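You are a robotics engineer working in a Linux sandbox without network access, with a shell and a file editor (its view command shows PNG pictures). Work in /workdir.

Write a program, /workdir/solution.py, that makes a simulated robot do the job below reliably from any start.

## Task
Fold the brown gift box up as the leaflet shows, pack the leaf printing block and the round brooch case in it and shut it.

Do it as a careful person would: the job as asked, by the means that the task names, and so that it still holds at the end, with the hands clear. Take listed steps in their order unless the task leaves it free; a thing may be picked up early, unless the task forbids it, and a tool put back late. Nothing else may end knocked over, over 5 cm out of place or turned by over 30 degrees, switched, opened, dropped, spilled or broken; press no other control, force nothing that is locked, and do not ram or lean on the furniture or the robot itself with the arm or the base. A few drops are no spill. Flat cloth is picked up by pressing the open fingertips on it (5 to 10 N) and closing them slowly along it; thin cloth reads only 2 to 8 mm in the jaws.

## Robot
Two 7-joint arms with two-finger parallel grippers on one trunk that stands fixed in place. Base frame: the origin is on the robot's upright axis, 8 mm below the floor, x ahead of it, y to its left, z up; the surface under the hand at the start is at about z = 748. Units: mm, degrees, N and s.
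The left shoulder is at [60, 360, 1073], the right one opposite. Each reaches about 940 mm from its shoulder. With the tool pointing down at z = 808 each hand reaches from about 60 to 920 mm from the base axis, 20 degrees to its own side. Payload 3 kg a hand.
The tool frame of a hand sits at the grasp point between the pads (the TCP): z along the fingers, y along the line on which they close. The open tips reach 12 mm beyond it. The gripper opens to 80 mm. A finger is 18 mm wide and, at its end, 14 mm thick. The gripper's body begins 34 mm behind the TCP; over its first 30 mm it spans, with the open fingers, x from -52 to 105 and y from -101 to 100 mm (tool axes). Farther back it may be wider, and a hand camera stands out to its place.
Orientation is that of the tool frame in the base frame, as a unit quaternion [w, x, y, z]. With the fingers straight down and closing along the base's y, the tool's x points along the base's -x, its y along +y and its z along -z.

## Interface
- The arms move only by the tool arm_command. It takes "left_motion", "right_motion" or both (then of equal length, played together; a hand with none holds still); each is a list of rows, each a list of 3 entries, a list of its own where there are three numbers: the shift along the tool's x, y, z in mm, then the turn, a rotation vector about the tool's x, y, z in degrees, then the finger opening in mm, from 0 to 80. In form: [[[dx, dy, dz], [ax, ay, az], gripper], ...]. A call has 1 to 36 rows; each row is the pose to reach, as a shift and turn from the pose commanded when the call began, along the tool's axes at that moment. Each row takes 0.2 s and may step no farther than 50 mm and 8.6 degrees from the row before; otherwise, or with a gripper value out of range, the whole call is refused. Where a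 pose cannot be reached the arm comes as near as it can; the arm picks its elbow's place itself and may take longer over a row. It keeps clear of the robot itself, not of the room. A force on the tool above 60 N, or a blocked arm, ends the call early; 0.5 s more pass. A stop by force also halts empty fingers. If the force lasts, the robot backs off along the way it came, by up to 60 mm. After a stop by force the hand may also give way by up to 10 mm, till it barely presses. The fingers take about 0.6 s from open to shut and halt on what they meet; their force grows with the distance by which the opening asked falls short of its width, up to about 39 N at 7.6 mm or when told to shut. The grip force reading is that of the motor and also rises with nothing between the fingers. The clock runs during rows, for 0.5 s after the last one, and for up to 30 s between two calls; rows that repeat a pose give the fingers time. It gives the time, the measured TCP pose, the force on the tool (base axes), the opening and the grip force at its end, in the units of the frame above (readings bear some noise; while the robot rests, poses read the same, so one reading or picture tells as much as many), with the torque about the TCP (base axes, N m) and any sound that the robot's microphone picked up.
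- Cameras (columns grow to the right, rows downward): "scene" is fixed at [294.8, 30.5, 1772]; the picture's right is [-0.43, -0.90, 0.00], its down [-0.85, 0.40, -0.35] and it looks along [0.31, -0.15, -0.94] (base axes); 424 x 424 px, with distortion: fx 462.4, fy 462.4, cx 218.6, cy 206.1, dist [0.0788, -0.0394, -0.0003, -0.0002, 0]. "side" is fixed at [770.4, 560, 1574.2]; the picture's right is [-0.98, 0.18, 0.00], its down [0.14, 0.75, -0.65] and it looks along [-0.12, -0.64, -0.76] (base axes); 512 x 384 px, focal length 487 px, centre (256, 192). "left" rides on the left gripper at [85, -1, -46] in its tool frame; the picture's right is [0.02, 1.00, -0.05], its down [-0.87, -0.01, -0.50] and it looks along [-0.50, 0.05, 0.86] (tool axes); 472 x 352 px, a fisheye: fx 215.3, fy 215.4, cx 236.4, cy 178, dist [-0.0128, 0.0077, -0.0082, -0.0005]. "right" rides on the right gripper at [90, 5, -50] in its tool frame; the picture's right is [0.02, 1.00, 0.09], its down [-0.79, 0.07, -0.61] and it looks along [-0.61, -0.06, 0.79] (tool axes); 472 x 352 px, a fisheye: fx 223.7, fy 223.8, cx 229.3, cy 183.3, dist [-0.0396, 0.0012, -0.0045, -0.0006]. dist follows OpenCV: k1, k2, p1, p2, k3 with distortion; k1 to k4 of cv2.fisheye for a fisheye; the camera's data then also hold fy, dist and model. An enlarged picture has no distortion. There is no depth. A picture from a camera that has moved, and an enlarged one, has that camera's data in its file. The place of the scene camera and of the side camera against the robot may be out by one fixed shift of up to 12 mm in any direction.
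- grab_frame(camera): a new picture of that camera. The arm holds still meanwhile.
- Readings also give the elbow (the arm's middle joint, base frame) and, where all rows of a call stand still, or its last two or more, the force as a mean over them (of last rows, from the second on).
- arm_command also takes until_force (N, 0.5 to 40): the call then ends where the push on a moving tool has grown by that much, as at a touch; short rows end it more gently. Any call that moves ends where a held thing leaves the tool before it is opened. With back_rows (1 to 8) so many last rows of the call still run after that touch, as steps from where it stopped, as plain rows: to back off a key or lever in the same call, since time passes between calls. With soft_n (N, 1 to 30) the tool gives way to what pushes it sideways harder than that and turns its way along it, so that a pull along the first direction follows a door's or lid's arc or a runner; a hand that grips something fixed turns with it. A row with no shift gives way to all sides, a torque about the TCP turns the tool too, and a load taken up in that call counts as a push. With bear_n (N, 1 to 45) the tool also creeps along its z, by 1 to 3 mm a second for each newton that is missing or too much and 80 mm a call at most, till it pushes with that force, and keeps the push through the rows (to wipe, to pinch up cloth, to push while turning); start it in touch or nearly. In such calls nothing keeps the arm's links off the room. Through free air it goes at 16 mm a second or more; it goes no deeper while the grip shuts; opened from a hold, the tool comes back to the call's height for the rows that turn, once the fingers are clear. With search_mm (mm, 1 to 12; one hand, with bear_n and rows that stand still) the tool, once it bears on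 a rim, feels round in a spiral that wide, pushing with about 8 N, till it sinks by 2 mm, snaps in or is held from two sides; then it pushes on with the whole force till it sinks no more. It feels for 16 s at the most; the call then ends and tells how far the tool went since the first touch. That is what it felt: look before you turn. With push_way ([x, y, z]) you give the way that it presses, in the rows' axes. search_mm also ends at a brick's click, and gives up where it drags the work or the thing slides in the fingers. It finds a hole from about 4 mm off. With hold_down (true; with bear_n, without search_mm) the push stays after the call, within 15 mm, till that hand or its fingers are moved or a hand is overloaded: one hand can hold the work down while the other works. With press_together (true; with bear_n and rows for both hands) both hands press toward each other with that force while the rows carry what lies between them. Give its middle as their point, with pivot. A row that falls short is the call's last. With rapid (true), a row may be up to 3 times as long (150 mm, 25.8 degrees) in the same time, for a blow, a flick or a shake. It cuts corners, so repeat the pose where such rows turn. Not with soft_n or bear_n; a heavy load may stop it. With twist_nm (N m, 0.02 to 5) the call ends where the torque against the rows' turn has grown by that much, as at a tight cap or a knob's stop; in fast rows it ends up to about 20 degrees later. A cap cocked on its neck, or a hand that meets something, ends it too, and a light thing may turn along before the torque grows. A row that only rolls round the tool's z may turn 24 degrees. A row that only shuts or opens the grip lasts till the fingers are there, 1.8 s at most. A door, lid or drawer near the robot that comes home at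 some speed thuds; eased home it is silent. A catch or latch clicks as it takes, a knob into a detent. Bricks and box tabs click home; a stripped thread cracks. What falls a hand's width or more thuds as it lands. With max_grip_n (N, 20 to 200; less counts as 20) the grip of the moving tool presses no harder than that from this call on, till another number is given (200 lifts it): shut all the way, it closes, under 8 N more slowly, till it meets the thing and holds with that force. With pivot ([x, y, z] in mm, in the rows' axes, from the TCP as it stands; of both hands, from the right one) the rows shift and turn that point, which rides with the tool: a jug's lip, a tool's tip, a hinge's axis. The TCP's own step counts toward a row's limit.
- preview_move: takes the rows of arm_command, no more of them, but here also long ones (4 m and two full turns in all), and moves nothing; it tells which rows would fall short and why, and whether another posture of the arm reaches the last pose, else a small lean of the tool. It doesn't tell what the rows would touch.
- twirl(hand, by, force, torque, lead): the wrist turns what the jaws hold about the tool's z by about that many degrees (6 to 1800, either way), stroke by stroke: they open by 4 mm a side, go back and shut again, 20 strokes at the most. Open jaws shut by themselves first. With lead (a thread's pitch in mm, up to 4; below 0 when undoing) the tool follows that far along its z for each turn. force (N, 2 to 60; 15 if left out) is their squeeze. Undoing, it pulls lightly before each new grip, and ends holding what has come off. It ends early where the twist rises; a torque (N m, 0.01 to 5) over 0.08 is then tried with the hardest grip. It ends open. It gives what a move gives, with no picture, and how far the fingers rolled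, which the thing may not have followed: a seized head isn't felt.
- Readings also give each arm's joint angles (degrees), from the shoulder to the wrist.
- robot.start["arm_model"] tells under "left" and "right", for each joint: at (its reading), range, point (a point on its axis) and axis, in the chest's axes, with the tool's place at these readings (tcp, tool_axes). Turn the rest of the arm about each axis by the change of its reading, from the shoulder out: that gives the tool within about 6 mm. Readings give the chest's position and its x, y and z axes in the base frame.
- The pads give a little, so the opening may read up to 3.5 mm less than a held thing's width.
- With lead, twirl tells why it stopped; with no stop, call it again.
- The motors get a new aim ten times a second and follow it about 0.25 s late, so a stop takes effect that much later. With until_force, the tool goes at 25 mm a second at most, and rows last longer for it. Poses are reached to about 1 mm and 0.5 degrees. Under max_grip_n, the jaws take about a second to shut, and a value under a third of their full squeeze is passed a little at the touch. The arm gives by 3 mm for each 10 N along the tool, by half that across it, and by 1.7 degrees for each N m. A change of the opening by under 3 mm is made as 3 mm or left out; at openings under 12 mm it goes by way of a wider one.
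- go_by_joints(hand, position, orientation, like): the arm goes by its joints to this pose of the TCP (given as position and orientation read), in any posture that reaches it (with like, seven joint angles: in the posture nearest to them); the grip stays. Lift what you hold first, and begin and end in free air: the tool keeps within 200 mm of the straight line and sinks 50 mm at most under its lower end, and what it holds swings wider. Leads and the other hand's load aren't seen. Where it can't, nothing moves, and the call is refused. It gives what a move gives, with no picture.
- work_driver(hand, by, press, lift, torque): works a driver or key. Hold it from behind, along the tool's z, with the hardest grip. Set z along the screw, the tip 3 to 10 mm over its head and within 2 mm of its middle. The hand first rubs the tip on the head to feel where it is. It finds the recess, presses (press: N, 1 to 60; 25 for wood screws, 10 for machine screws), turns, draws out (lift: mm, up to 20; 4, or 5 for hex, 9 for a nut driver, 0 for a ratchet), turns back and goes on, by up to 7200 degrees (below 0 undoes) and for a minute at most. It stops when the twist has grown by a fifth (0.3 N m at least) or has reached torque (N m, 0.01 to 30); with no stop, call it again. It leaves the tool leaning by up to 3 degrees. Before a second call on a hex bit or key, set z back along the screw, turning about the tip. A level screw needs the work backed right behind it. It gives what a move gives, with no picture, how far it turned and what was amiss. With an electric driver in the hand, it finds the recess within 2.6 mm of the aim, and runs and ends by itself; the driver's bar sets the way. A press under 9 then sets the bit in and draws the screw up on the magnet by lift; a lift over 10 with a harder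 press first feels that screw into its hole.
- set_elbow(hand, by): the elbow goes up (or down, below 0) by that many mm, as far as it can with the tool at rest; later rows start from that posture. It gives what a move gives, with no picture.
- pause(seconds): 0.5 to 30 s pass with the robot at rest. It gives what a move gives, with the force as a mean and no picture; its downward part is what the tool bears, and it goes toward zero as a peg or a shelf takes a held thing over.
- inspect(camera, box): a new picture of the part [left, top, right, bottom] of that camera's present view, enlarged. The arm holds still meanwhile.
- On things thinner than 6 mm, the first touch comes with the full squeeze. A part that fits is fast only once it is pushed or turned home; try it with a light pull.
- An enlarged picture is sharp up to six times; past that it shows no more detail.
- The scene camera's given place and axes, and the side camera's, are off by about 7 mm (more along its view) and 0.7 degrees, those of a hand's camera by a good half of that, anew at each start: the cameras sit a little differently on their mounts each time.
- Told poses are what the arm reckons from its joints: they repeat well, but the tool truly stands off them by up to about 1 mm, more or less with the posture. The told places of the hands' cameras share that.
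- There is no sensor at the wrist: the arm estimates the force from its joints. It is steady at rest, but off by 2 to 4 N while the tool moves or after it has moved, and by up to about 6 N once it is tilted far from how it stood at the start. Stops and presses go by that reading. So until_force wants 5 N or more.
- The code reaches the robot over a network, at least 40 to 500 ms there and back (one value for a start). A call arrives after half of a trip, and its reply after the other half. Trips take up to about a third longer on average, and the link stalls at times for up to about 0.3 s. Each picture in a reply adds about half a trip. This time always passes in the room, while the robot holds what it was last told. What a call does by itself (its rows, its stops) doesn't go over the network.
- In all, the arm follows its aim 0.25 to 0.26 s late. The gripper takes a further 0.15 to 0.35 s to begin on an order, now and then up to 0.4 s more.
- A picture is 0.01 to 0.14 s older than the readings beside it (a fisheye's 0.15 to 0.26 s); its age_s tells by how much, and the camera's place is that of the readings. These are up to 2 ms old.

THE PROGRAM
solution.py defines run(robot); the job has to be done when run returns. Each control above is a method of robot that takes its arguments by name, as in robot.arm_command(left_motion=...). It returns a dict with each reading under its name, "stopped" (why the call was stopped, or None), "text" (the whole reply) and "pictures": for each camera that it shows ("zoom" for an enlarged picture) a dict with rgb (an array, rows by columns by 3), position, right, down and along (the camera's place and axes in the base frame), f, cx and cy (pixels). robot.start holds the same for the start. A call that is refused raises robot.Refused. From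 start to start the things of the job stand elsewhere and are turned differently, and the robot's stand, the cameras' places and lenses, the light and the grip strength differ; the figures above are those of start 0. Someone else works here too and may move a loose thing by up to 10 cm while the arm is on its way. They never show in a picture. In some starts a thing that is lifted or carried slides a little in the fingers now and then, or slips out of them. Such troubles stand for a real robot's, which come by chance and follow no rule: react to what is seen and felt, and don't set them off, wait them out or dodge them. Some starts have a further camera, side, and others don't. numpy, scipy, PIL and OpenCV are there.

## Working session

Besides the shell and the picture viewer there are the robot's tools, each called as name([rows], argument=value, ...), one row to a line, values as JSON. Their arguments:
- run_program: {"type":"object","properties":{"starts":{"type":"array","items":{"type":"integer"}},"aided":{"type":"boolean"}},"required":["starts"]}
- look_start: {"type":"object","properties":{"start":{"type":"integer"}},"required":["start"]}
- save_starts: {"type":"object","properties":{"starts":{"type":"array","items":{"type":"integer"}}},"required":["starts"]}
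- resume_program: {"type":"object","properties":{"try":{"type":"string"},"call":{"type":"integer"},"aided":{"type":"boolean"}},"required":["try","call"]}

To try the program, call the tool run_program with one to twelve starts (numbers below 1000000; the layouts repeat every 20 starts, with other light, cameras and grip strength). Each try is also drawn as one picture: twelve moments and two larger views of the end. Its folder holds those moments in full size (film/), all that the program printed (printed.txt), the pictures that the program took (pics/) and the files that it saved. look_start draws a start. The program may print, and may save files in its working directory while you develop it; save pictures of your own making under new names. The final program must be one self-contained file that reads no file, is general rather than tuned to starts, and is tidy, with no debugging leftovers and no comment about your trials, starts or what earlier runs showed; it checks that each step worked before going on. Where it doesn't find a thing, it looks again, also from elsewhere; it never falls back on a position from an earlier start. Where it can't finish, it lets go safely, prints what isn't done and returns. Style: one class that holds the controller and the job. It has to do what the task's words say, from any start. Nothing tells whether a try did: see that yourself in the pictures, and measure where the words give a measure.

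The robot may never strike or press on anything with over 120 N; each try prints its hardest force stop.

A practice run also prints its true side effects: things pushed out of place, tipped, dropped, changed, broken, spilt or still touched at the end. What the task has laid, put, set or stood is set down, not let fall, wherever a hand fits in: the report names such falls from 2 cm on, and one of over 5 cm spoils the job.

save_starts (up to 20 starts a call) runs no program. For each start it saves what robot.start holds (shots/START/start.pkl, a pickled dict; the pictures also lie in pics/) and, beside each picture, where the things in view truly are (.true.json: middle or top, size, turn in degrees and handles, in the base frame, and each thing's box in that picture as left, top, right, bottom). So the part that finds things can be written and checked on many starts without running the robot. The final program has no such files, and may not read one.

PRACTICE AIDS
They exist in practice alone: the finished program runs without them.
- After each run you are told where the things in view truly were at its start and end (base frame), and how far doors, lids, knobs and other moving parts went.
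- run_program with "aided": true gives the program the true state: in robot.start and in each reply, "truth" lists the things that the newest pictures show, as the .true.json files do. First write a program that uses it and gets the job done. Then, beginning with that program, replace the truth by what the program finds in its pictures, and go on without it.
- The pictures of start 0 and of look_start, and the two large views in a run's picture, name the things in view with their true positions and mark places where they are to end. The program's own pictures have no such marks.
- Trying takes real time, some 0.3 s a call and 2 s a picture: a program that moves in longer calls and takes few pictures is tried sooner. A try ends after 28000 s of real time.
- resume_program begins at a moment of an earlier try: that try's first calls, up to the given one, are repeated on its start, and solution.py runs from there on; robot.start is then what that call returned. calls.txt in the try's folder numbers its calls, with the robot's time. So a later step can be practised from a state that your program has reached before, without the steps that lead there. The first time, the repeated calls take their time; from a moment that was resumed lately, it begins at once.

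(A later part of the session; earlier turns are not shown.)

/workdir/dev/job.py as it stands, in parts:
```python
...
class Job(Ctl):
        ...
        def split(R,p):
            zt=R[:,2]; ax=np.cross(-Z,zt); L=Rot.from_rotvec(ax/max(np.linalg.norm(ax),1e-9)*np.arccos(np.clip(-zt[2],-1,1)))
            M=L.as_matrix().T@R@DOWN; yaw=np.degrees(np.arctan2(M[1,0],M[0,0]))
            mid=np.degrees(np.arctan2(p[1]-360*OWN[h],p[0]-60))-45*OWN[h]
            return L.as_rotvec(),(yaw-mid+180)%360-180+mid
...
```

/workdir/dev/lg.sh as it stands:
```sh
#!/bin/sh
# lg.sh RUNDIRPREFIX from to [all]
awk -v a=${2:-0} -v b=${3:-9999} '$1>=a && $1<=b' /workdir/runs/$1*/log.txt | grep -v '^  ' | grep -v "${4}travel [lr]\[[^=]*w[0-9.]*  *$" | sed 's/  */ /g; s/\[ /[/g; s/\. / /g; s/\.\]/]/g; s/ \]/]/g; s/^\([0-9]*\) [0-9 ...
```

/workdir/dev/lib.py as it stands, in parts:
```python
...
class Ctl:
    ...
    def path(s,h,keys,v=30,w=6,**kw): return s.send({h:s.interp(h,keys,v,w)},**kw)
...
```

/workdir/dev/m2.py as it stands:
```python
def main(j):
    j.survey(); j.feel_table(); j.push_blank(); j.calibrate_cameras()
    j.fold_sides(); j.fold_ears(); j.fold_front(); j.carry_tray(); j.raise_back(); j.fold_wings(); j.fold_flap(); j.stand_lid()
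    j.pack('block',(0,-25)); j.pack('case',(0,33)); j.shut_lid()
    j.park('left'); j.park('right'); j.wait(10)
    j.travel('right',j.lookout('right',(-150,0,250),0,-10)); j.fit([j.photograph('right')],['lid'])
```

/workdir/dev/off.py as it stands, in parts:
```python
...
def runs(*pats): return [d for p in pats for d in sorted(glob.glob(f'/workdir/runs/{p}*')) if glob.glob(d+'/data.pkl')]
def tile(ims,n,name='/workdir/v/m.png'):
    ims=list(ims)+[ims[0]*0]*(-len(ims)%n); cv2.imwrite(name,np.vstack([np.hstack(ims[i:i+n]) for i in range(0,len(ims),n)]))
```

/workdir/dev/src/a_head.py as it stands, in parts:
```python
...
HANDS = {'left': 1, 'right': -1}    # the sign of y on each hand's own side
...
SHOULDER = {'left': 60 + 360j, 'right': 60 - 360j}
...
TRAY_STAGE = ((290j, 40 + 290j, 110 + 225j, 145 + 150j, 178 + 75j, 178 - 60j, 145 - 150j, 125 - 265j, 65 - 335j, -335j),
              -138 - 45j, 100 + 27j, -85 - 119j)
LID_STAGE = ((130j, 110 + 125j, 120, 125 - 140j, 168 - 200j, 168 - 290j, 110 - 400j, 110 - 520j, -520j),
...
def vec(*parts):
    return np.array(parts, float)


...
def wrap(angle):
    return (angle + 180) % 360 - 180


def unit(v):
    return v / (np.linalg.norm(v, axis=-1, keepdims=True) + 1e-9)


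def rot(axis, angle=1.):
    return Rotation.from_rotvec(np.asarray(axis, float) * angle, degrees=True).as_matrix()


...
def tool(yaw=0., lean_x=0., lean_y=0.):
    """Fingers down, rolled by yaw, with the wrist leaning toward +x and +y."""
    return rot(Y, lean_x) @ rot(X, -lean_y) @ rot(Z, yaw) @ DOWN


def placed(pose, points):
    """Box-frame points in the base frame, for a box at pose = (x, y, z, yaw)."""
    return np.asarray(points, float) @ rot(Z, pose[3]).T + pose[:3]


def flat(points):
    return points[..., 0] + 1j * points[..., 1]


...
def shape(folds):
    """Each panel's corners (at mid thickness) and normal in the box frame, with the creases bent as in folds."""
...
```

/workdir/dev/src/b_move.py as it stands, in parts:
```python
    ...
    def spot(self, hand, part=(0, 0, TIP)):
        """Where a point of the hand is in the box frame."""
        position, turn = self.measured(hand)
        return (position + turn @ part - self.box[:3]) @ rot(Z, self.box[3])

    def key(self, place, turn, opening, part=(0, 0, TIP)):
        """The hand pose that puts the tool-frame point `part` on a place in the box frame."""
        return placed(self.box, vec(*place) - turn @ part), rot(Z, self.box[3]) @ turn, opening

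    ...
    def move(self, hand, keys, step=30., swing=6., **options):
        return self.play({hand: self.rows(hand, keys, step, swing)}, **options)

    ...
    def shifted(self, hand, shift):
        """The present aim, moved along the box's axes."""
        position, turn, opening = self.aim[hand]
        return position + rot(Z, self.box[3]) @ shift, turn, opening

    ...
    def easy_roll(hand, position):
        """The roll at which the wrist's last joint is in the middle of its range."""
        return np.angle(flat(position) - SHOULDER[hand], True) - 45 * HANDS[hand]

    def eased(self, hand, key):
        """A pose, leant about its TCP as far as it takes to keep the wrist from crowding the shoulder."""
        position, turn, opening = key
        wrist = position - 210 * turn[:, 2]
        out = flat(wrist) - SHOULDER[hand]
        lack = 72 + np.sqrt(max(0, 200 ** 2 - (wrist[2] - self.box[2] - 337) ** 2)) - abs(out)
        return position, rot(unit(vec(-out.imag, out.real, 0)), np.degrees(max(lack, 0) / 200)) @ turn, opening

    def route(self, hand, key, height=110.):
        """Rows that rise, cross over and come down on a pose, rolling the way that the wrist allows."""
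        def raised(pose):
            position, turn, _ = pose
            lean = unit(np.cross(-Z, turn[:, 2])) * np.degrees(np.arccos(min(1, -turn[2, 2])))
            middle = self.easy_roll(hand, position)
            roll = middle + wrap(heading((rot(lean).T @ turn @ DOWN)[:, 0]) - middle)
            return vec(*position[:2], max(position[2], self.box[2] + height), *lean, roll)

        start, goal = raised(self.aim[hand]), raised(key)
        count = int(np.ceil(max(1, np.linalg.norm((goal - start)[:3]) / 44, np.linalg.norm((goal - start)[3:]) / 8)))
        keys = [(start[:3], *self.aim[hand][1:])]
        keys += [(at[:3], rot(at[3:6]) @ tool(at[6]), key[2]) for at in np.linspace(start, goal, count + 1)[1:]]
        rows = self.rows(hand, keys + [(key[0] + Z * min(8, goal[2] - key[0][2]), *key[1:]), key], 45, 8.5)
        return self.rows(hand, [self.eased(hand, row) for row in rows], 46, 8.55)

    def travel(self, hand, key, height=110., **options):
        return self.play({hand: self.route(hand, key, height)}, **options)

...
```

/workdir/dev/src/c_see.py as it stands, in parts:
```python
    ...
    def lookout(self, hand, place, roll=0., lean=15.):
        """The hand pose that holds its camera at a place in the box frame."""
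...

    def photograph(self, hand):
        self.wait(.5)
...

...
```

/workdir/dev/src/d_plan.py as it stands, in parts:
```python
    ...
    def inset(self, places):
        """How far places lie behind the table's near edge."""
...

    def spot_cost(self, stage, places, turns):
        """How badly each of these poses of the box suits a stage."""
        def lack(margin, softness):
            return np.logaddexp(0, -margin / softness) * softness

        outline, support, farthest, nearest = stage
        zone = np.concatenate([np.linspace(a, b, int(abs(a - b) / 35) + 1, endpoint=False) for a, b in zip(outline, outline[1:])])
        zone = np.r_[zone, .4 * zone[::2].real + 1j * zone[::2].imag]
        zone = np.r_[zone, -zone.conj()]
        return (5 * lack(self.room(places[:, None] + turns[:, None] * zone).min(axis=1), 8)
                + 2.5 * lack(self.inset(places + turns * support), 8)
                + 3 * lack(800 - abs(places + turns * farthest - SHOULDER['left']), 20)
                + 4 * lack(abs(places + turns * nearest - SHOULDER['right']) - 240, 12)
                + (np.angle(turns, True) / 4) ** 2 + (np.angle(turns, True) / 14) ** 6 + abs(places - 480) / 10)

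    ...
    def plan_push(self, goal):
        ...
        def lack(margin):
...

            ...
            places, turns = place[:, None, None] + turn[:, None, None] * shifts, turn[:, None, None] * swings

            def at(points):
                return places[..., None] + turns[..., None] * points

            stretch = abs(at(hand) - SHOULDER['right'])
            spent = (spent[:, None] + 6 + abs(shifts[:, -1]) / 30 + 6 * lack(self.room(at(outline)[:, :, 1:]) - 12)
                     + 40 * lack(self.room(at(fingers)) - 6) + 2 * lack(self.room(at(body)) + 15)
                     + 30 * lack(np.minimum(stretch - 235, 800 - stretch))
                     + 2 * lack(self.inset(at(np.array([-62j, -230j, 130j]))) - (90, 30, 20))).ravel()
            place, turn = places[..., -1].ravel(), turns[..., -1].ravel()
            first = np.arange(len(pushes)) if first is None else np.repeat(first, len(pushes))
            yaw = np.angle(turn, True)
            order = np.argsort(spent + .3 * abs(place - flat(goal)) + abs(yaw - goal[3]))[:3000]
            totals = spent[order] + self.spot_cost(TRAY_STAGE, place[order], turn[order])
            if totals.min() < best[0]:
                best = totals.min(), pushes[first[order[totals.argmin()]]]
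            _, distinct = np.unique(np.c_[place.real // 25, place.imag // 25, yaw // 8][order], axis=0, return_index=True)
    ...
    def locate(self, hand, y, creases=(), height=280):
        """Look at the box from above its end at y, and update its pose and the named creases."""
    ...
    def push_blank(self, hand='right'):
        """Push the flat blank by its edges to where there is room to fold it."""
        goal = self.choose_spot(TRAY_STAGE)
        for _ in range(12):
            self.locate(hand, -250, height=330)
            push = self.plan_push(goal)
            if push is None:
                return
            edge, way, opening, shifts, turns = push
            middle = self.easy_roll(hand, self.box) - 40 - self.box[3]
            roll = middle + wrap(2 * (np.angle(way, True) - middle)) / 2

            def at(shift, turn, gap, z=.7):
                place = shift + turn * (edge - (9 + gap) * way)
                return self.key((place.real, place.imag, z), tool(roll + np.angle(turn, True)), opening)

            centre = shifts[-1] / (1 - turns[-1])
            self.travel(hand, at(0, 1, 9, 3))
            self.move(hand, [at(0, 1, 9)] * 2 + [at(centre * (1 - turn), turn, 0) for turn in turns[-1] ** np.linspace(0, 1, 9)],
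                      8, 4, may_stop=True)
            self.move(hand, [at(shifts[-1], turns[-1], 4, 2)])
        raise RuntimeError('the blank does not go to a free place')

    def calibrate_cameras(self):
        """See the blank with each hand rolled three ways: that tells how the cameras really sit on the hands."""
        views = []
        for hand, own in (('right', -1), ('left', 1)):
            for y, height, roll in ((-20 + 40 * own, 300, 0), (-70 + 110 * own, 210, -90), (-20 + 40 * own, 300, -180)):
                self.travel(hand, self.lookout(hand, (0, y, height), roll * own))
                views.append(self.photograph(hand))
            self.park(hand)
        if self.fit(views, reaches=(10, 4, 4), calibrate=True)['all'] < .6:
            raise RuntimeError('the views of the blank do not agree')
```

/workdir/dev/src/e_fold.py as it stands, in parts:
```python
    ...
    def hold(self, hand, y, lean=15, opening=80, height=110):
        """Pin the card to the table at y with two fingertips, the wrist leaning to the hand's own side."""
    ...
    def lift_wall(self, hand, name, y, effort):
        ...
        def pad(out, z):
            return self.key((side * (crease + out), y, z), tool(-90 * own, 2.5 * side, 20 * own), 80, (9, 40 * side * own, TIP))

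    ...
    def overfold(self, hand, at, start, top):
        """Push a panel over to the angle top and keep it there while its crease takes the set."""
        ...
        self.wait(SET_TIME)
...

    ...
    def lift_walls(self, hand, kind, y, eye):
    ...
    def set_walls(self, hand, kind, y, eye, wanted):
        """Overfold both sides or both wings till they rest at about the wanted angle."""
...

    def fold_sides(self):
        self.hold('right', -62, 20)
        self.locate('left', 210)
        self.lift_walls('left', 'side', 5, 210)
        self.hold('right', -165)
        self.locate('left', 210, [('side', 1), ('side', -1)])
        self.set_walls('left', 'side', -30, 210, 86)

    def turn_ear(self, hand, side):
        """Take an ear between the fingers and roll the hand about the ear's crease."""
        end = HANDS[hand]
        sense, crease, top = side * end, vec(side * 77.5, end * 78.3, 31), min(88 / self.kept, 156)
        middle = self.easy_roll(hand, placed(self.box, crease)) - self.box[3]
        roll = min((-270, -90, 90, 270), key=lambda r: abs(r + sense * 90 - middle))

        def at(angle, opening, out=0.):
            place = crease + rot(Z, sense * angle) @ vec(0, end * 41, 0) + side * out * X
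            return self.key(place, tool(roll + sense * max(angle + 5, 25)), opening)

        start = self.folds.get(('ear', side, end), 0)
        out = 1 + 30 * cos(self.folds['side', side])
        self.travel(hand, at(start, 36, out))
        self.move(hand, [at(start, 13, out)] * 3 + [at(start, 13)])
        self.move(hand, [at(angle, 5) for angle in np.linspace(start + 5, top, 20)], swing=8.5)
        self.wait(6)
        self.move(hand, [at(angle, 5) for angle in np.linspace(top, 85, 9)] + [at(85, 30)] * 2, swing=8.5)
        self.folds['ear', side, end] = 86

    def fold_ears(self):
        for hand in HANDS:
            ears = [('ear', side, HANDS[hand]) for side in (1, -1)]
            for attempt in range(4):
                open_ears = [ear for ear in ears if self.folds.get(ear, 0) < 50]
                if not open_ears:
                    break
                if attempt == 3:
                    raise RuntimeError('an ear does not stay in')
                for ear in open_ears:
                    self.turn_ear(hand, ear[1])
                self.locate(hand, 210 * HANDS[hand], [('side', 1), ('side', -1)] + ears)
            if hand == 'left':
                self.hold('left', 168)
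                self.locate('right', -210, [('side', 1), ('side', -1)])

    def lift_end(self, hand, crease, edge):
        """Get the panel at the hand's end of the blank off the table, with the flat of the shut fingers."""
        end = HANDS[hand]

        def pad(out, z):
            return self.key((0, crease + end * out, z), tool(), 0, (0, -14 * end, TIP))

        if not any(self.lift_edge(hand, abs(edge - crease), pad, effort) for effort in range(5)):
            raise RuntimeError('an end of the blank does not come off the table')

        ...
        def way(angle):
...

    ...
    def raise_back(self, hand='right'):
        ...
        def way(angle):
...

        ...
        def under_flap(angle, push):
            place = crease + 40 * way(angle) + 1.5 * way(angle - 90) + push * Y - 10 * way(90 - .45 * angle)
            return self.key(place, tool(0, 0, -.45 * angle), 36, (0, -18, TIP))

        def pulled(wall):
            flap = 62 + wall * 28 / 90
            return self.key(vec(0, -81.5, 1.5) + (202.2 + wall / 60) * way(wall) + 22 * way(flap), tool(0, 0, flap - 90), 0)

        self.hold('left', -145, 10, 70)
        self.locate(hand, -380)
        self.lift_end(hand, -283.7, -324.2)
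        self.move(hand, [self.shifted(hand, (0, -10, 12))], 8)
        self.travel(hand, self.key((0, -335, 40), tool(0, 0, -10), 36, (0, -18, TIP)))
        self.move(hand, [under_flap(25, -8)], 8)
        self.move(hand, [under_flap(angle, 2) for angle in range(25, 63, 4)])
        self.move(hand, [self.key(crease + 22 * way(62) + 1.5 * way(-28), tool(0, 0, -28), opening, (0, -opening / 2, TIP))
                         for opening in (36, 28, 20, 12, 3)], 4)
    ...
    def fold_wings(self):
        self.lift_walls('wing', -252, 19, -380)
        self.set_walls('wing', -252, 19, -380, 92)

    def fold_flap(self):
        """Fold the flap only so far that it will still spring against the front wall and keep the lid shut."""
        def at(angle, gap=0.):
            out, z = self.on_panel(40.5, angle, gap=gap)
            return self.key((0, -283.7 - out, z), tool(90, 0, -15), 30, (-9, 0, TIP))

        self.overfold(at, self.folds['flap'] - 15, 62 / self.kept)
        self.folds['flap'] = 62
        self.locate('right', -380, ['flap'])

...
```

```bash
cd /workdir && python3 - <<'E'
p='dev/src/a_head.py'; s=open(p).read()
s=s.replace("-138 - 45j, 100 + 27j, -85 - 119j)","-138 - 45j, 85 + 119j, -85 - 119j)")
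open(p,'w').write(s)

p='dev/src/d_plan.py'; s=open(p).read()
s=s.replace("3 * lack(800 - abs(places + turns * farthest - SHOULDER['left']), 20)","4 * lack(765 - abs(places + turns * farthest - SHOULDER['left']), 12)")
s=s.replace('''                     + 30 * lack(np.minimum(stretch - 235, 800 - stretch))
''','''                     + 30 * lack(np.minimum(stretch - 235, 775 - stretch)) + 12 * (lack(self.inset(at(fingers)) + 10) > 0)
''')
a=s.index("            def at(shift, turn, gap, z=.7):"); b=s.index("        raise RuntimeError('the blank does not go to a free place')")
s=s[:a]+'''            centre = shifts[-1] / (1 - turns[-1])

            def at(turn, gap, z):
                place = centre + turn * (edge - (9 + gap) * way - centre)
                return self.key((place.real, place.imag, z), tool(roll + np.angle(turn, True)), opening)

            # Fingertips that start beyond the table must pass over its edge.
            z = 1 if self.inset(flat(at(1, 9, 0)[0])) > 50 else 1.9
            self.travel(hand, at(1, 9, 4))
            self.move(hand, [at(1, 9, z)] * 2)
            z += np.clip(z - self.spot(hand)[2], -.7, .7)
            blocked = self.move(hand, [at(turn, 0, z) for turn in turns[-1] ** np.linspace(0, 1, 9)], 8, 4,
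                                may_stop=True, until_force=12)
            self.move(hand, [self.shifted(hand, vec(-4 * way.real, -4 * way.imag, 4))])
            if not blocked:
                self.box = vec(*placed(self.box, (shifts[-1].real, shifts[-1].imag, 0)), self.box[3] + np.angle(turns[-1], True))
'''+s[b:]
s=s.replace('''            roll = middle + wrap(2 * (np.angle(way, True) - middle)) / 2

''','''            roll = middle + wrap(2 * (np.angle(way, True) - middle)) / 2
''')
a=s.index("            for y, height, roll in (("); b=s.index("                views.append(self.photograph(hand))\n            self.park")
s=s[:a]+'''            middle = self.easy_roll(hand, self.box) - self.box[3] - 15 * own
            for y, height, roll in ((-20 + 40 * own, 300, 90), (-70 + 110 * own, 210, 0), (-20 + 40 * own, 300, -90)):
                self.travel(hand, self.lookout(hand, (0, y, height), middle + roll * own))
'''+s[b:]
open(p,'w').write(s)

p='dev/src/b_move.py'; s=open(p).read()
s=s.replace('''            return vec(*position[:2], max(position[2], self.box[2] + height), *lean, roll)
''','''            rise = max(0, self.box[2] + height - position[2])
            return vec(*position + rise * vec(*-turn[:2, 2], 1), *lean, roll)
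''')
a=s.index("        count = int(np.ceil(max(1, np.linalg.norm((goal - start)[:3]) / 44"); b=s.index("        return self.rows(hand, [self.eased(")
s=s[:a]+'''        count = int(np.ceil(max(1, np.linalg.norm((goal - start)[:3]) / 36, np.linalg.norm((goal - start)[3:]) / 8)))
        keys = [(start[:3], *self.aim[hand][1:])]
        for t in np.arange(1, count + 1) / count:
            # Changing height at the high end keeps the hand under the other arm's wrist.
            early = t * (1 - t) * np.clip((start[2] - goal[2]) / 100, -.8, .8)
            at = start + (goal - start) * (t + early * vec(-1, -1, 1, 1, 1, 1, 0))
            keys.append((at[:3], rot(at[3:6]) @ tool(at[6]), key[2]))
        rows = self.rows(hand, keys + [(key[0] + 8 * unit(goal[:3] - key[0]), *key[1:]), key], 45, 8.5)
'''+s[b:]
open(p,'w').write(s)

p='dev/src/e_fold.py'; s=open(p).read()
s=s.replace("tool(-90 * own, 2.5 * side, 20 * own)","tool(-90 * own, 2.5 * side, 22 * own)")
a=s.index("    def fold_sides(self):"); b=s.index("    def turn_ear(")
s=s[:a]+'''    def fold_sides(self):
        """Raise the sides and turn their ears in. The right hand leads unless the box is too near its shoulder."""
        cramped = abs(flat(placed(self.box, (-102, -80, 0))) - SHOULDER['right']) < 255
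        hand, other = ('left', 'right') if cramped else ('right', 'left')
        own, sides = HANDS[hand], [('side', 1), ('side', -1)]
        self.hold(other, -62 * own, 22)
        self.locate(hand, 225 * own)
        self.lift_walls(hand, 'side', 10 * own, 225 * own)
        self.hold(other, -167 * own)
        self.locate(hand, 210 * own, sides)
        self.set_walls(hand, 'side', -30 * own, 210 * own, 86)
        self.fold_ears(hand)
        self.hold(hand, 168 * own)
        self.locate(other, -210 * own, sides)
        self.fold_ears(other)

'''+s[b:]
a=s.index("    def fold_ears(self):"); b=s.index("    def lift_end(")
s=s[:a]+'''    def fold_ears(self, hand):
        ears = [('ear', side, HANDS[hand]) for side in (1, -1)]
        for _ in range(3):
            for ear in ears:
                if self.folds.get(ear, 0) < 50:
                    self.turn_ear(hand, ear[1])
            self.locate(hand, 210 * HANDS[hand], [('side', 1), ('side', -1)] + ears)
            if all(self.folds[ear] >= 50 for ear in ears):
                return
        raise RuntimeError('an ear does not stay in')

'''+s[b:]
s=s.replace('''        self.lift_walls('wing', -252, 19, -380)
        self.set_walls('wing', -252, 19, -380, 92)''','''        self.lift_walls('right', 'wing', -225, -400)
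        self.set_walls('right', 'wing', -245, -400, 92)''')
s=s.replace("self.overfold(at, self.folds['flap']","self.overfold('right', at, self.folds['flap']")
s=s.replace("-145, 10, 70","-145, 12, 70")
open(p,'w').write(s)
E
sed -i 's/ j.fold_ears();//' dev/m2.py; dev/mk2.sh m2
```

```text
(no output)
```

run_program(starts=[26,33,35], aided=true)

```text
start 26: the program ran to its end; ended at 99 s after 48 calls; force stops 0; side effects: none; picture: runs/040_start26/film.png
truly, at the start (base frame, mm): brown gift box middle [711.0, -271.0, 732.0], turned 140.0 degrees; leaf printing block middle [716.0, 124.0, 750.0], turned 177.0 degrees; brown gift box inside top [710.0, -272.0, 733.0], turned 140.0 degrees; round brooch case middle [665.0, 235.0, 751.0], turned -112.0 degrees; goods board middle [694.0, 171.0, 736.0], turned -145.0 degrees; brown gift box right back ear middle [565.0, -287.0, 732.0], turned to 0.0 degrees (shut 90.0, open 0.0); brown gift box right lid wing middle [506.0, -373.0, 732.0], turned to 0.0 degrees (shut 90.0, open 0.0); brown gift box back wall middle [642.0, -352.0, 732.0], turned to -0.0 degrees (shut 90.0, open 0.0); brown gift box lid middle [577.0, -429.0, 732.0], turned to 0.0 degrees (shut 90.0, open 0.0); brown gift box left lid wing middle [645.0, -490.0, 732.0], turned to 0.0 degrees (shut 90.0, open 0.0); brown gift box right side middle [633.0, -206.0, 732.0], turned to -0.0 degrees (shut 90.0, open 0.0); brown gift box lid flap middle [515.0, -503.0, 732.0], turned to 0.0 degrees (shut 90.0, open 0.0); brown gift box left back ear middle [720.0, -417.0, 732.0], turned to 0.0 degrees (shut 90.0, open 0.0); brown gift box left side middle [788.0, -336.0, 732.0], turned to -0.0 degrees (shut 90.0, open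 0.0); brown gift box right front ear middle [703.0, -124.0, 732.0], turned to -0.0 degrees (shut 90.0, open 0.0); brown gift box front wall middle [779.0, -190.0, 732.0], turned to -0.0 degrees (shut 90.0, open 0.0)
truly, at the end (base frame, mm): brown gift box middle [613.0, -192.0, 732.0], turned -165.0 degrees; leaf printing block middle [716.0, 124.0, 750.0], turned 177.0 degrees; brown gift box inside top [613.0, -194.0, 733.0], turned -165.0 degrees; round brooch case middle [665.0, 235.0, 751.0], turned -112.0 degrees; brown gift box lid flap middle [691.0, -486.0, 732.0], turned to 0.0 degrees (shut 90.0, open 0.0); brown gift box lid middle [666.0, -393.0, 732.0], turned to -0.0 degrees (shut 90.0, open 0.0); brown gift box left lid wing middle [755.0, -372.0, 732.0], turned to 0.0 degrees (shut 90.0, open 0.0); brown gift box right lid wing middle [579.0, -419.0, 732.0], turned to -0.0 degrees (shut 90.0, open 0.0); brown gift box left front ear middle [682.0, -63.0, 732.0], turned to 0.1 degrees (shut 90.0, open 0.0); brown gift box back wall middle [640.0, -295.0, 732.0], turned to 0.0 degrees (shut 90.0, open 0.0); brown gift box wall top middle [578.0, -63.0, 732.0], turned to 0.0 degrees (shut 90.0, open 0.0); brown gift box inner wall middle [571.0, -36.0, 732.0], turned to 0.0 degrees (shut 90.0, open 0.0); brown gift box front wall middle [585.0, -90.0, 732.0], turned to -0.0 degrees (shut 90.0, open 0.0); brown gift box left side middle [710.0, -166.0, 732.0], turned to -0.0 degrees (shut 90.0, open 0.0); brown gift box left back ear middle [737.0, -269.0, 732.0], turned to 0.0 degrees (shut 90.0, open 0.0); brown gift box right back ear middle [542.0, -321.0, 732.0], turned to 0.0 degrees (shut 90.0, open 0.0)
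truly, parts that move: brown gift box right back ear turns from 90 (shut) to 0 (open) degrees: 0 at the start, 0 to 0 on the way, 0 at the end; brown gift box right lid wing turns from 90 (shut) to 0 (open) degrees: 0 at the start, 0 to 0 on the way, -0 at the end; brown gift box back wall turns from 90 (shut) to 0 (open) degrees: -0 at the start, -0 to -0 on the way, 0 at the end; brown gift box lid turns from 90 (shut) to 0 (open) degrees: 0 at the start, 0 to 0 on the way, -0 at the end; brown gift box left lid wing turns from 90 (shut) to 0 (open) degrees: 0 at the start, 0 to 0 on the way, 0 at the end; brown gift box right side turns from 90 (shut) to 0 (open) degrees: -0 at the start, -0 to -0 on the way, 0 at the end; brown gift box lid flap turns from 90 (shut) to 0 (open) degrees: 0 at the start, 0 to 0 on the way, 0 at the end; brown gift box left back ear turns from 90 (shut) to 0 (open) degrees: 0 at the start, 0 to 0 on the way, 0 at the end
EXC 48 RuntimeError('left hand out of reach, approached as far as the arm can: row 11 (row 11: the arm is stretched; short by 30.0 mm')

start 33: the program ran to its end; ended at 88 s after 41 calls; force stops 0; side effects: none; picture: runs/040_start33/film.png
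truly, at the start (base frame, mm): brown gift box middle [371.0, -324.0, 733.0], turned -179.0 degrees; leaf printing block middle [357.0, 49.0, 752.0], turned 138.0 degrees; brown gift box inside top [371.0, -326.0, 734.0], turned -179.0 degrees; round brooch case middle [401.0, 109.0, 752.0], turned 23.0 degrees; goods board middle [370.0, 67.0, 737.0], turned 163.0 degrees; brown gift box left back ear middle [474.0, -428.0, 733.0], turned to 0.0 degrees (shut 90.0, open 0.0); brown gift box back wall middle [374.0, -430.0, 733.0], turned to -0.0 degrees (shut 90.0, open 0.0); brown gift box left lid wing middle [467.0, -533.0, 733.0], turned to 0.0 degrees (shut 90.0, open 0.0); brown gift box lid middle [376.0, -531.0, 733.0], turned to 0.0 degrees (shut 90.0, open 0.0); brown gift box left side middle [472.0, -322.0, 733.0], turned to -0.0 degrees (shut 90.0, open 0.0); brown gift box right back ear middle [273.0, -432.0, 733.0], turned to 0.0 degrees (shut 90.0, open 0.0); brown gift box right lid wing middle [285.0, -536.0, 733.0], turned to 0.0 degrees (shut 90.0, open 0.0); brown gift box lid flap middle [378.0, -628.0, 733.0], turned to 0.0 degrees (shut 90.0, open 0.0); brown gift box inner wall middle [368.0, -162.0, 733.0], turned to 0.0 degrees (shut 90.0, open 0.0); brown gift box right side middle [270.0, -326.0, 733.0], turned to -0.0 degrees (shut 90.0, open 0.0); brown gift box left front ear middle [470.0, -215.0, 733.0], turned to -0.0 degrees (shut 90.0, open 0.0)
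truly, at the end (base frame, mm): brown gift box middle [352.0, -392.0, 733.0], turned -170.0 degrees; leaf printing block middle [357.0, 49.0, 752.0], turned 138.0 degrees; brown gift box inside top [352.0, -394.0, 734.0], turned -170.0 degrees; round brooch case middle [401.0, 109.0, 752.0], turned 23.0 degrees; brown gift box lid flap middle [404.0, -691.0, 733.0], turned to 0.0 degrees (shut 90.0, open 0.0); brown gift box lid middle [387.0, -597.0, 733.0], turned to 0.0 degrees (shut 90.0, open 0.0); brown gift box right lid wing middle [298.0, -615.0, 733.0], turned to 0.0 degrees (shut 90.0, open 0.0); brown gift box left lid wing middle [477.0, -584.0, 733.0], turned to 0.0 degrees (shut 90.0, open 0.0); brown gift box left front ear middle [433.0, -269.0, 733.0], turned to 0.0 degrees (shut 90.0, open 0.0); gift box leaflet middle [713.0, -255.0, 864.0], turned -110.0 degrees; brown gift box back wall middle [370.0, -497.0, 733.0], turned to -0.0 degrees (shut 90.0, open 0.0); brown gift box left side middle [451.0, -375.0, 733.0], turned to -0.0 degrees (shut 90.0, open 0.0); brown gift box wall top middle [329.0, -260.0, 733.0], turned to -0.1 degrees (shut 90.0, open 0.0); brown gift box front wall middle [334.0, -288.0, 733.0], turned to 0.1 degrees (shut 90.0, open 0.0); brown gift box inner wall middle [324.0, -233.0, 733.0], turned to -0.0 degrees (shut 90.0, open 0.0); brown gift box right back ear middle [270.0, -514.0, 733.0], turned to 0.0 degrees (shut 90.0, open 0.0)
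truly, parts that move: brown gift box left back ear turns from 90 (shut) to 0 (open) degrees: 0 at the start, 0 to 0 on the way, 0 at the end; brown gift box back wall turns from 90 (shut) to 0 (open) degrees: -0 at the start, -0 to -0 on the way, -0 at the end; brown gift box left lid wing turns from 90 (shut) to 0 (open) degrees: 0 at the start, 0 to 0 on the way, 0 at the end; brown gift box lid turns from 90 (shut) to 0 (open) degrees: 0 at the start, 0 to 0 on the way, 0 at the end; brown gift box left side turns from 90 (shut) to 0 (open) degrees: -0 at the start, -0 to -0 on the way, -0 at the end; brown gift box right back ear turns from 90 (shut) to 0 (open) degrees: 0 at the start, 0 to 0 on the way, 0 at the end; brown gift box right lid wing turns from 90 (shut) to 0 (open) degrees: 0 at the start, 0 to 0 on the way, 0 at the end; brown gift box lid flap turns from 90 (shut) to 0 (open) degrees: 0 at the start, 0 to 0 on the way, 0 at the end
EXC 41 RuntimeError('left hand out of reach, approached as far as the arm can: row 21 (row 21: the arm would meet the other arm; short by 27.0 mm')

start 35: the program ran to its end; ended at 522 s after 198 calls; force stops 0; side effects: gift box inner is still touched; gift box lid is still touched; gift box left dust is still touched; picture: runs/040_start35/film.png
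truly, at the start (base frame, mm): brown gift box middle [494.0, 13.0, 746.0], turned -134.0 degrees; leaf printing block middle [563.0, 298.0, 766.0], turned 80.0 degrees; brown gift box inside top [495.0, 12.0, 748.0], turned -134.0 degrees; round brooch case middle [595.0, 192.0, 765.0], turned -64.0 degrees; brown gift box back wall middle [570.0, -62.0, 746.0], turned to -0.0 degrees (shut 90.0, open 0.0); brown gift box right back ear middle [499.0, -133.0, 746.0], turned to 0.0 degrees (shut 90.0, open 0.0); brown gift box lid middle [642.0, -132.0, 746.0], turned to 0.0 degrees (shut 90.0, open 0.0); brown gift box right lid wing middle [580.0, -199.0, 746.0], turned to 0.0 degrees (shut 90.0, open 0.0); brown gift box right side middle [423.0, -59.0, 746.0], turned to -0.0 degrees (shut 90.0, open 0.0); brown gift box left back ear middle [640.0, 11.0, 746.0], turned to 0.0 degrees (shut 90.0, open 0.0); brown gift box left lid wing middle [708.0, -70.0, 746.0], turned to 0.0 degrees (shut 90.0, open 0.0); brown gift box left side middle [565.0, 85.0, 746.0], turned to -0.0 degrees (shut 90.0, open 0.0); goods board middle [572.0, 255.0, 751.0], turned 30.0 degrees; brown gift box lid flap middle [711.0, -200.0, 746.0], turned to 0.0 degrees (shut 90.0, open 0.0); brown gift box front wall middle [418.0, 87.0, 746.0], turned to -0.0 degrees (shut 90.0, open 0.0); brown gift box right front ear middle [346.0, 16.0, 746.0], turned to -0.0 degrees (shut 90.0, open 0.0)
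truly, at the end (base frame, mm): brown gift box middle [465.0, -85.0, 746.0], turned 165.0 degrees; leaf printing block middle [563.0, 298.0, 766.0], turned 80.0 degrees; brown gift box inside top [464.0, -87.0, 748.0], turned 165.0 degrees; round brooch case middle [595.0, 192.0, 765.0], turned -64.0 degrees; brown gift box inner wall middle [491.0, 12.0, 753.0], turned to 18.7 degrees (shut 90.0, open 0.0); brown gift box front wall middle [492.0, 18.0, 746.0], turned to 0.1 degrees (shut 90.0, open 0.0); brown gift box right front ear middle [433.0, -4.0, 774.0], turned to 106.9 degrees (shut 90.0, open 0.0); brown gift box wall top middle [497.0, 38.0, 748.0], turned to 153.6 degrees (shut 90.0, open 0.0); brown gift box left front ear middle [532.0, -31.0, 774.0], turned to 106.8 degrees (shut 90.0, open 0.0); brown gift box left lid wing middle [499.0, -312.0, 746.0], turned to 0.0 degrees (shut 90.0, open 0.0); brown gift box lid middle [412.0, -285.0, 746.0], turned to 0.1 degrees (shut 90.0, open 0.0); brown gift box back wall middle [438.0, -188.0, 746.0], turned to -0.0 degrees (shut 90.0, open 0.0); brown gift box left back ear middle [496.0, -170.0, 774.0], turned to 99.3 degrees (shut 90.0, open 0.0); brown gift box right side middle [388.0, -65.0, 771.0], turned to 84.1 degrees (shut 90.0, open 0.0); brown gift box left side middle [541.0, -105.0, 771.0], turned to 83.7 degrees (shut 90.0, open 0.0); brown gift box right back ear middle [388.0, -160.0, 773.0], turned to 59.7 degrees (shut 90.0, open 0.0)
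truly, parts that move: brown gift box back wall turns from 90 (shut) to 0 (open) degrees: -0 at the start, -5.9 to -0 on the way, -0 at the end; brown gift box right back ear turns from 90 (shut) to 0 (open) degrees: 0 at the start, -17.2 to 103.9 on the way, 59.7 at the end; brown gift box lid turns from 90 (shut) to 0 (open) degrees: 0 at the start, -0.1 to 4.6 on the way, 0.1 at the end; brown gift box right lid wing turns from 90 (shut) to 0 (open) degrees: 0 at the start, 0 to 0.4 on the way, 0.4 at the end; brown gift box right side turns from 90 (shut) to 0 (open) degrees: -0 at the start, -0 to 144.9 on the way, 84.1 at the end; brown gift box left back ear turns from 90 (shut) to 0 (open) degrees: 0 at the start, -14.9 to 167.6 on the way, 99.3 at the end; brown gift box left lid wing turns from 90 (shut) to 0 (open) degrees: 0 at the start, 0 to 0.2 on the way, 0 at the end; brown gift box left side turns from 90 (shut) to 0 (open) degrees: -0 at the start, -0 to 143.9 on the way, 83.7 at the end
EXC 198 RuntimeError('the tabs do not click')
```

```bash
cd /workdir; dev/lg.sh 040_start26 40; dev/lg.sh 040_start33 30; dev/lg.sh 040_start35 48 | cut -c1-150
```

```text
48 travel l[126 146.7 240.1] F[1 0 0] w79.9 left OOR: row 11 (row 11: the arm is stretched; short by 30 mm and 1 degrees) 
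48 Traceback (most recent call last):
30 FIT [350.7 -392.7 730.7 10] err [-1.1 -0.4 -0.3 0.1] all=0.56 {'inner': 0.4, ('tab', 1): 0.4, ('tab', -1): 0.4, ('side', -1): 0.1, ('wing', -1): 0.5, ('ear', -1, 1): 0.1, ('ear', -1, -1):
41 travel l[166.5 135 229.7] F[1 1 1] w79.9 left OOR: row 21 (row 21: the arm would meet the other arm; short by 27 mm and 1 degrees) 
41 Traceback (most recent call last):
48 push_blank r[61.5 100 6.5] F[-1 1 -1] w69.9 
49 travel r[-0.5 -156 276.7] F[1 -2 1] w80.1 err[14 -1.1 -0.5 -0.1]
51 FIT [474.5 -164.9 744.5 5.2] err [1.7 -3 -0.5 -0] all=0.94 {('ear', -1, 1): 0.4} err[1.7 -3 -0.5 -0]
71 FIT [472.4 -163.1 744.5 5.2] err [-0.3 -1.2 -0.5 0] all=0.95 {'front': 0.4, ('ear', -1, 1): 0.5} err[-0.3 -1.2 -0.5 0]
73 hold l[2.3 51.7 6.3] F[-1 2 28] w80.1 err[-2.9 0.8 -0.5 0]
76 FIT [475.6 -165.2 744.5 5] err [0 -1.2 -0.5 -0.2] all=0.83 {'inner': 0.0, ('ear', -1, 1): 0.3} err[0 -1.2 -0.5 -0.2]
78 lift_edge r[83.5 -2.3 6.2] F[7 -1 -1] w80.1 err[1.6 -0.8 -0.5 0.1]
78 LAG 2.2 
79 lift_edge r[57.2 -0.8 43.2] F[0 0 -1] w80.1 Ls=8 err[0.6 -0.7 -0.5 0.1]
79 LAG 0.6 
80 lift_wall r[86 -1.6 48.9] F[0 0 0] w80.1 
82 lift_edge r[-84.3 -1.5 5.7] F[-11 0 6] w80.1 err[-0.8 -1.2 -0.5 -0.2]
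82 LAG 3 
83 lift_edge r[-59.5 -0.9 43.2] F[1 -2 -1] w80.1 err[-2.5 -1.5 -0.5 -0.6]
83 LAG 0.7 
84 lift_wall r[-87.1 -1.4 47.9] F[4 0 -1] w80.1 
87 FIT [477.6 -164.7 744.5 5.3] err [0 -1 -0.5 -0.2] all=0.84 {('side', 1): 8, ('side', -1): 0} {'inner': 0.0, ('ear', 1, 1): 0.5, ('ear', -1, 1): 0.4
89 lift_edge r[82.7 -1.8 5.5] F[7 -2 2] w80.1 err[2.3 -0.9 -0.5 0.3]
89 LAG 1.4 
90 lift_edge r[58 -2.1 41.1] F[6 2 1] w80.1 Ls=60 err[4.3 -0.7 -0.5 0.6]
90 LAG 1.3 
91 lift_wall r[85.8 -0.9 48.6] F[0 1 -1] w80.1 Ls=27 err[2.6 -0.4 -0.5 0.4]
93 lift_edge r[-84.6 -1.4 5.1] F[-11 -1 8] w80.1 err[-0.3 -1.4 -0.5 -0.2]
93 LAG 3.2 
94 lift_edge r[-58.6 -0.9 43.1] F[0 0 -0] w80.1 Rs=4
94 LAG 0.8 
95 lift_wall r[-86.9 -1 48.4] F[2 -1 -1] w80.1 
98 FIT [477.8 -164.7 744.5 5.4] err [-0.1 -1.3 -0.5 -0.1] all=0.83 {('side', 1): 24, ('side', -1): 3} {'inner': 0.0, ('ear', 1, 1): 0.4, ('ear', -1, 1
100 lift_edge r[-85.3 -2.4 5.3] F[-13 1 11] w80.1 
100 LAG 4 
101 lift_edge r[-61.4 -2.9 43] F[-7 -3 5] w80.1 Rs=55 err[-3.5 -2.7 -0.5 -0.8]
101 LAG 2 
102 lift_wall r[-86.7 -1.5 48] F[2 -1 1] w80.1 Rs=24 err[-0.9 -1.5 -0.5 -0.1]
105 FIT [477.8 -164.8 744.5 5.4] err [-0.1 -1.5 -0.5 -0.1] all=0.80 {('side', 1): 22, ('side', -1): 19} {'inner': 0.0, ('ear', 1, 1): 0.4, ('ear', -1,
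106 travel l[0 159.1 9.8] F[0 1 2] w80.1 err[3.8 -6.8 -0.5 0]
107 hold l[2.7 156.6 5.2] F[-2 2 32] w79.8 err[0.8 -4.8 -0.5 0]
110 FIT [476.9 -161.7 744.5 5.3] err [-0.1 -1.7 -0.5 -0.1] all=0.89 {('side', 1): 27, ('side', -1): 24} {('ear', -1, 1): 0.5} err[-0.1 -1.7 -0.5 -0.1]
112 overfold r[8.7 38.8 32.3] F[4 -1 9] w76.5 Ls=136 err[1.7 -1 -0.5 0.4]
113 wait r[7.9 38.8 31.5] F[3 -1 8] w76.2 Ls=138 Lfe=-4 Lbe=-4
114 overfold r[58.6 39.1 39.4] F[1 2 -0] w75.9 Ls=82 Lfe=-1 Lbe=-1
117 FIT [475.9 -162.4 744.5 4.9] err [-0.1 -1.7 -0.5 0] all=0.88 {('side', 1): 81, ('side', -1): 24} {('ear', -1, 1): 0.5} err[-0.1 -1.7 -0.5 0]
119 overfold r[7.9 39 30.4] F[5 0 18] w77.4 Ls=139 Lfe=-2 Lbe=-2
120 wait r[5.8 39 27.9] F[3 -1 14] w76.8 Ls=144 Lfe=-15 Lbe=-15
121 overfold r[55.3 38.6 40.3] F[-1 -1 1] w75.9 Ls=86 Lfe=-1 Lbe=-1
124 FIT [475.7 -162.5 744.5 4.9] err [-0.3 -1.9 -0.5 0] all=0.89 {('side', 1): 84, ('side', -1): 24} 
126 overfold r[-4.4 39 28.8] F[-8 -1 26] w78 Rs=139 Rfe=-1 Rbe=-1 err[-5.5 -3 -0.5 -1.2]
127 wait r[-2.4 39.1 26.4] F[-4 -1 18] w76.8 Rs=145 Rfe=-17 Rbe=-17
128 overfold r[-54.8 39 41.2] F[1 -2 0] w75.9 Rs=86 Rfe=-4 Rbe=-4 err[-4.3 -2.5 -0.5 -0.9]
131 FIT [479.4 -161.6 744.5 5.6] err [0.4 -1.4 -0.5 -0.1] all=0.92 {('side', 1): 84, ('side', -1): 85} {('ear', -1, -1): 0.3} err[0.4 -1.4 -0.5 -0.1]
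133 turn_ear r[77.5 -119.3 32.3] F[3 1 -1] w13.2 Lbe=2
134 turn_ear r[52.7 -111.1 32.5] F[2 -1 0] w5.1 stopped in row 6 (right hand): the held thing left the tool; the commanded pose is now the measured on
135 turn_ear r[60.1 -41.6 31.1] F[0 -2 1] w6 Ls=85 Rs=85 Lbe=147
136 wait r[60.1 -41.4 31.1] F[0 -2 1] w5.7 
137 turn_ear r[53.1 -45 31.1] F[1 1 -0] w4.8 stopped in row 4 (right hand): the held thing left the tool; the commanded pose is now the measured one L
138 turn_ear r[36.5 -82 31.5] F[1 1 0] w30.3 Rs=83 Lbe=79 err[-5.4 -9.2 -0.5 6.8]
140 turn_ear r[-77.6 -120.4 30.9] F[0 -1 1] w13.8 Rbe=1
141 turn_ear r[-57.5 -39.9 34.2] F[9 -1 4] w7.2 Rs=85 Rbe=104 err[17.4 -5.5 -0.5 13.9]
142 wait r[-57.5 -40.2 34.1] F[8 -1 4] w7.2 
143 turn_ear r[-37.1 -82 31.2] F[0 3 -1] w29.7 Rbe=60 err[11.2 -5.5 -0.5 12.3]
146 FIT [441.6 -137.2 744.5 -1.9] err [-27.3 18.8 -0.5 4.7] all=0.18 {('side', 1): 50, ('side', -1): 110, ('ear', 1, -1): 91, ('ear', -1, -1): -10} {'
146 FIT [468.4 -157 744.5 -6.6] err [-0.5 -0.9 -0.5 -0] all=0.96 {('side', 1): 83, ('side', -1): 84, ('ear', 1, -1): 24, ('ear', -1, -1): 97} err[-0.5
147 travel r[65.2 -115.7 31.1] F[0 -1 1] w35.7 Rs=84
148 turn_ear r[61.1 -115.9 31.2] F[1 0 -0] w12.9 
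149 turn_ear r[60.5 -40.1 31] F[-1 -1 1] w5.7 Ls=68 Lbe=168
150 wait r[60.5 -40.2 31] F[-1 -1 1] w5.7 
151 turn_ear r[36.7 -81.8 31.5] F[0 3 1] w29.7 Ls=71 Lbe=123
152 travel r[1.2 -117.1 226.3] F[0 0 1] w79.5 Lbe=100
154 FIT [469 -156.9 744.5 -6.5] err [-0.2 -1.1 -0.5 -0] all=0.96 {('side', 1): 70, ('side', -1): 83, ('ear', 1, -1): 98, ('ear', -1, -1): 105} 
156 hold r[-0.2 -158.6 5] F[-7 1 47] w79.5 
159 FIT [469.9 -156.8 744.5 -6.2] err [-0.3 -0.7 -0.5 -0.1] all=0.89 {('side', 1): 70, ('side', -1): 82} {('ear', -1, 1): 0.3} 
161 turn_ear l[78.5 119.4 29.8] F[0 0 1] w12.9 stopped in row 4 (left hand): the held thing left the tool; the commanded pose is now the measured one 
162 turn_ear l[77.6 119.7 31.3] F[0 0 0] w12.9 
163 turn_ear l[56.6 113.4 30.3] F[2 0 0] w3 stopped in row 5 (left hand): the held thing left the tool; the commanded pose is now the measured one Ls=
164 turn_ear l[60.4 40.4 31.1] F[0 -2 1] w5.4 Ls=86 Lfe=150 bw=-2 lid=2 err[-5.3 2 -0.5 -2.3]
165 wait l[60.4 40.7 31.1] F[1 -2 0] w6 
166 turn_ear l[44 53.6 30.6] F[2 0 0] w6.3 stopped in row 9 (left hand): the held thing left the tool; the commanded pose is now the measured one Ls=8
167 turn_ear l[35.7 81.8 31.9] F[0 -1 -0] w29.7 Lfe=83 lid=0
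169 turn_ear l[-78.3 118.9 31] F[-1 1 1] w12.6 Rs=82 Rfe=4
170 turn_ear l[-60.2 34.7 34.7] F[6 -12 3] w9.6 Rs=80 Rfe=148 fw=1 bw=-6 lid=5 err[0.3 1.6 -0.5 -3] tilt1
171 wait l[-60.5 34.5 34.7] F[6 -13 4] w9.3 
172 turn_ear l[-37.5 81.2 31.8] F[1 0 1] w30.3 Rs=86 Rfe=82 bw=-2 lid=1 err[-2.1 4 -0.5 -2.4] tilt0
175 FIT [471.9 -162 744.5 -3.9] err [-0.4 -1.1 -0.5 0] all=0.97 {('side', 1): 85, ('side', -1): 86, ('ear', 1, 1): 89, ('ear', -1, 1): 93} err[-0.4 -1
176 travel r[-0.8 -99.4 9.3] F[1 -1 -1] w79.5 bw=0 lid=0 err[10.8 -76.6 -0.5 10.8]
177 hold r[0.4 -98.7 5] F[-5 0 47] w79.5 err[9.7 -77.2 -0.5 10.7]
180 FIT [491.7 -155.9 744.5 3.8] err [29.5 -71.1 -0.5 18.4] all=0.04 {'front': 0.0, 'inner': 0.1, ('tab', 1): 0.0, ('side', 1): 0.0, ('wing', 1): 0.0,
180 FIT [461.1 -85.4 744.5 -14.9] err [-1.1 -0.5 -0.5 -0.3] all=0.89 {('ear', 1, -1): 0.2} err[-1.1 -0.5 -0.5 -0.3]
181 travel l[-0.7 206.5 5.6] F[1 0 1] w0 wt=1 iw=1
182 lift_edge l[-0.5 197.5 0.7] F[0 8 1] w0 
182 LAG 2.5 
183 lift_edge l[-0.3 172.4 41.2] F[-2 7 3] w0 fw=0 wt=43 iw=16 err[-1.6 1.6 -0.5 -0.5]
183 LAG 2.4 
184 fold_front l[-0.8 205 7.2] F[-1 0 1] w0 wt=18 iw=3
185 fold_front l[-0.7 96.6 52.1] F[0 2 2] w47.7 fw=5 wt=103 iw=9
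186 fold_front l[-0.7 61.4 44.9] F[0 2 1] w42 Lfe=89 Rfe=87 wt=128 iw=10
187 fold_front l[-0.9 68.4 16.8] F[-1 2 2] w27.3 Lfe=102 Rfe=103 fw=2 wt=155 err[-2.7 -0.1 -0.5 -0.3]
188 fold_front l[-0.5 73 16.9] F[0 -1 2] w18.3 Rs=85 fw=1 wt=156
189 fold_front l[-1 75.8 16.4] F[0 -1 2] w12 
190 fold_front l[-0.9 77.4 16.6] F[-1 0 2] w8.4 
191 fold_front l[-0.7 80 13.8] F[-2 -1 4] w17.1 wt=157
192 fold_front l[-0.3 80.8 8.1] F[-2 -3 8] w16.8 Lfe=110 Rfe=110 wt=155 iw=20
193 fold_front l[0 81.4 5.1] F[-2 -5 10] w16.2 wt=154 iw=26
194 fold_front l[0.4 81.7 4.8] F[-5 -3 19] w16.8 
195 fold_front l[0.9 81.9 4.8] F[-5 -4 23] w16.8 err[-3.9 -0.4 -0.5 0.1]
196 fold_front l[1.7 81.8 4.8] F[-7 -1 28] w17.1 
197 wait l[1.7 81.8 4.8] F[-6 -2 27] w17.1 
198 fold_front l[-0.4 80.6 11.3] F[0 2 0] w17.7 Ls=84 Rs=84 Lfe=107 Rfe=107 iw=19
198 Traceback (most recent call last):
```

```bash
cd /workdir
cat > dev/mont.py <<'E'
#!/usr/bin/env python3
# mont.py runprefix cols names...  -> v/m.png
import sys,cv2,numpy as np,glob,os
cols=int(sys.argv[2]); fs=[]
for d in sorted(glob.glob(f'/workdir/runs/{sys.argv[1]}*')):
  for n in sys.argv[3:]:
    fs+=sorted(f for f in glob.glob(f'{d}/{n}.png'))
W=int(os.environ.get('W',min(1536//cols,600)))
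ims=[]
for f in fs:
    im=cv2.imread(f); im=cv2.resize(im,(W,int(W*im.shape[0]/im.shape[1])),interpolation=cv2.INTER_CUBIC if W>im.shape[1] else cv2.INTER_AREA)
    cv2.putText(im,f.split('/')[3][4:]+' '+os.path.basename(f)[:-4],(3,14),0,0.5,(0,255,255),1); ims.append(im)
rows=[]
for i in range(0,len(ims),cols):
    r=ims[i:i+cols]; H=max(x.shape[0] for x in r)
    r=[np.pad(x,((0,H-x.shape[0]),(0,0),(0,0))) for x in r]+[np.zeros((H,W,3),np.uint8)]*(cols-len(r))
    rows.append(np.hstack(r))
cv2.imwrite('/workdir/v/m.png',np.vstack(rows)); print(len(fs))
E
python3 dev/mont.py 040_start33 3 'film/09*' 'film/10*' 'film/11*'
```

```text
3
```

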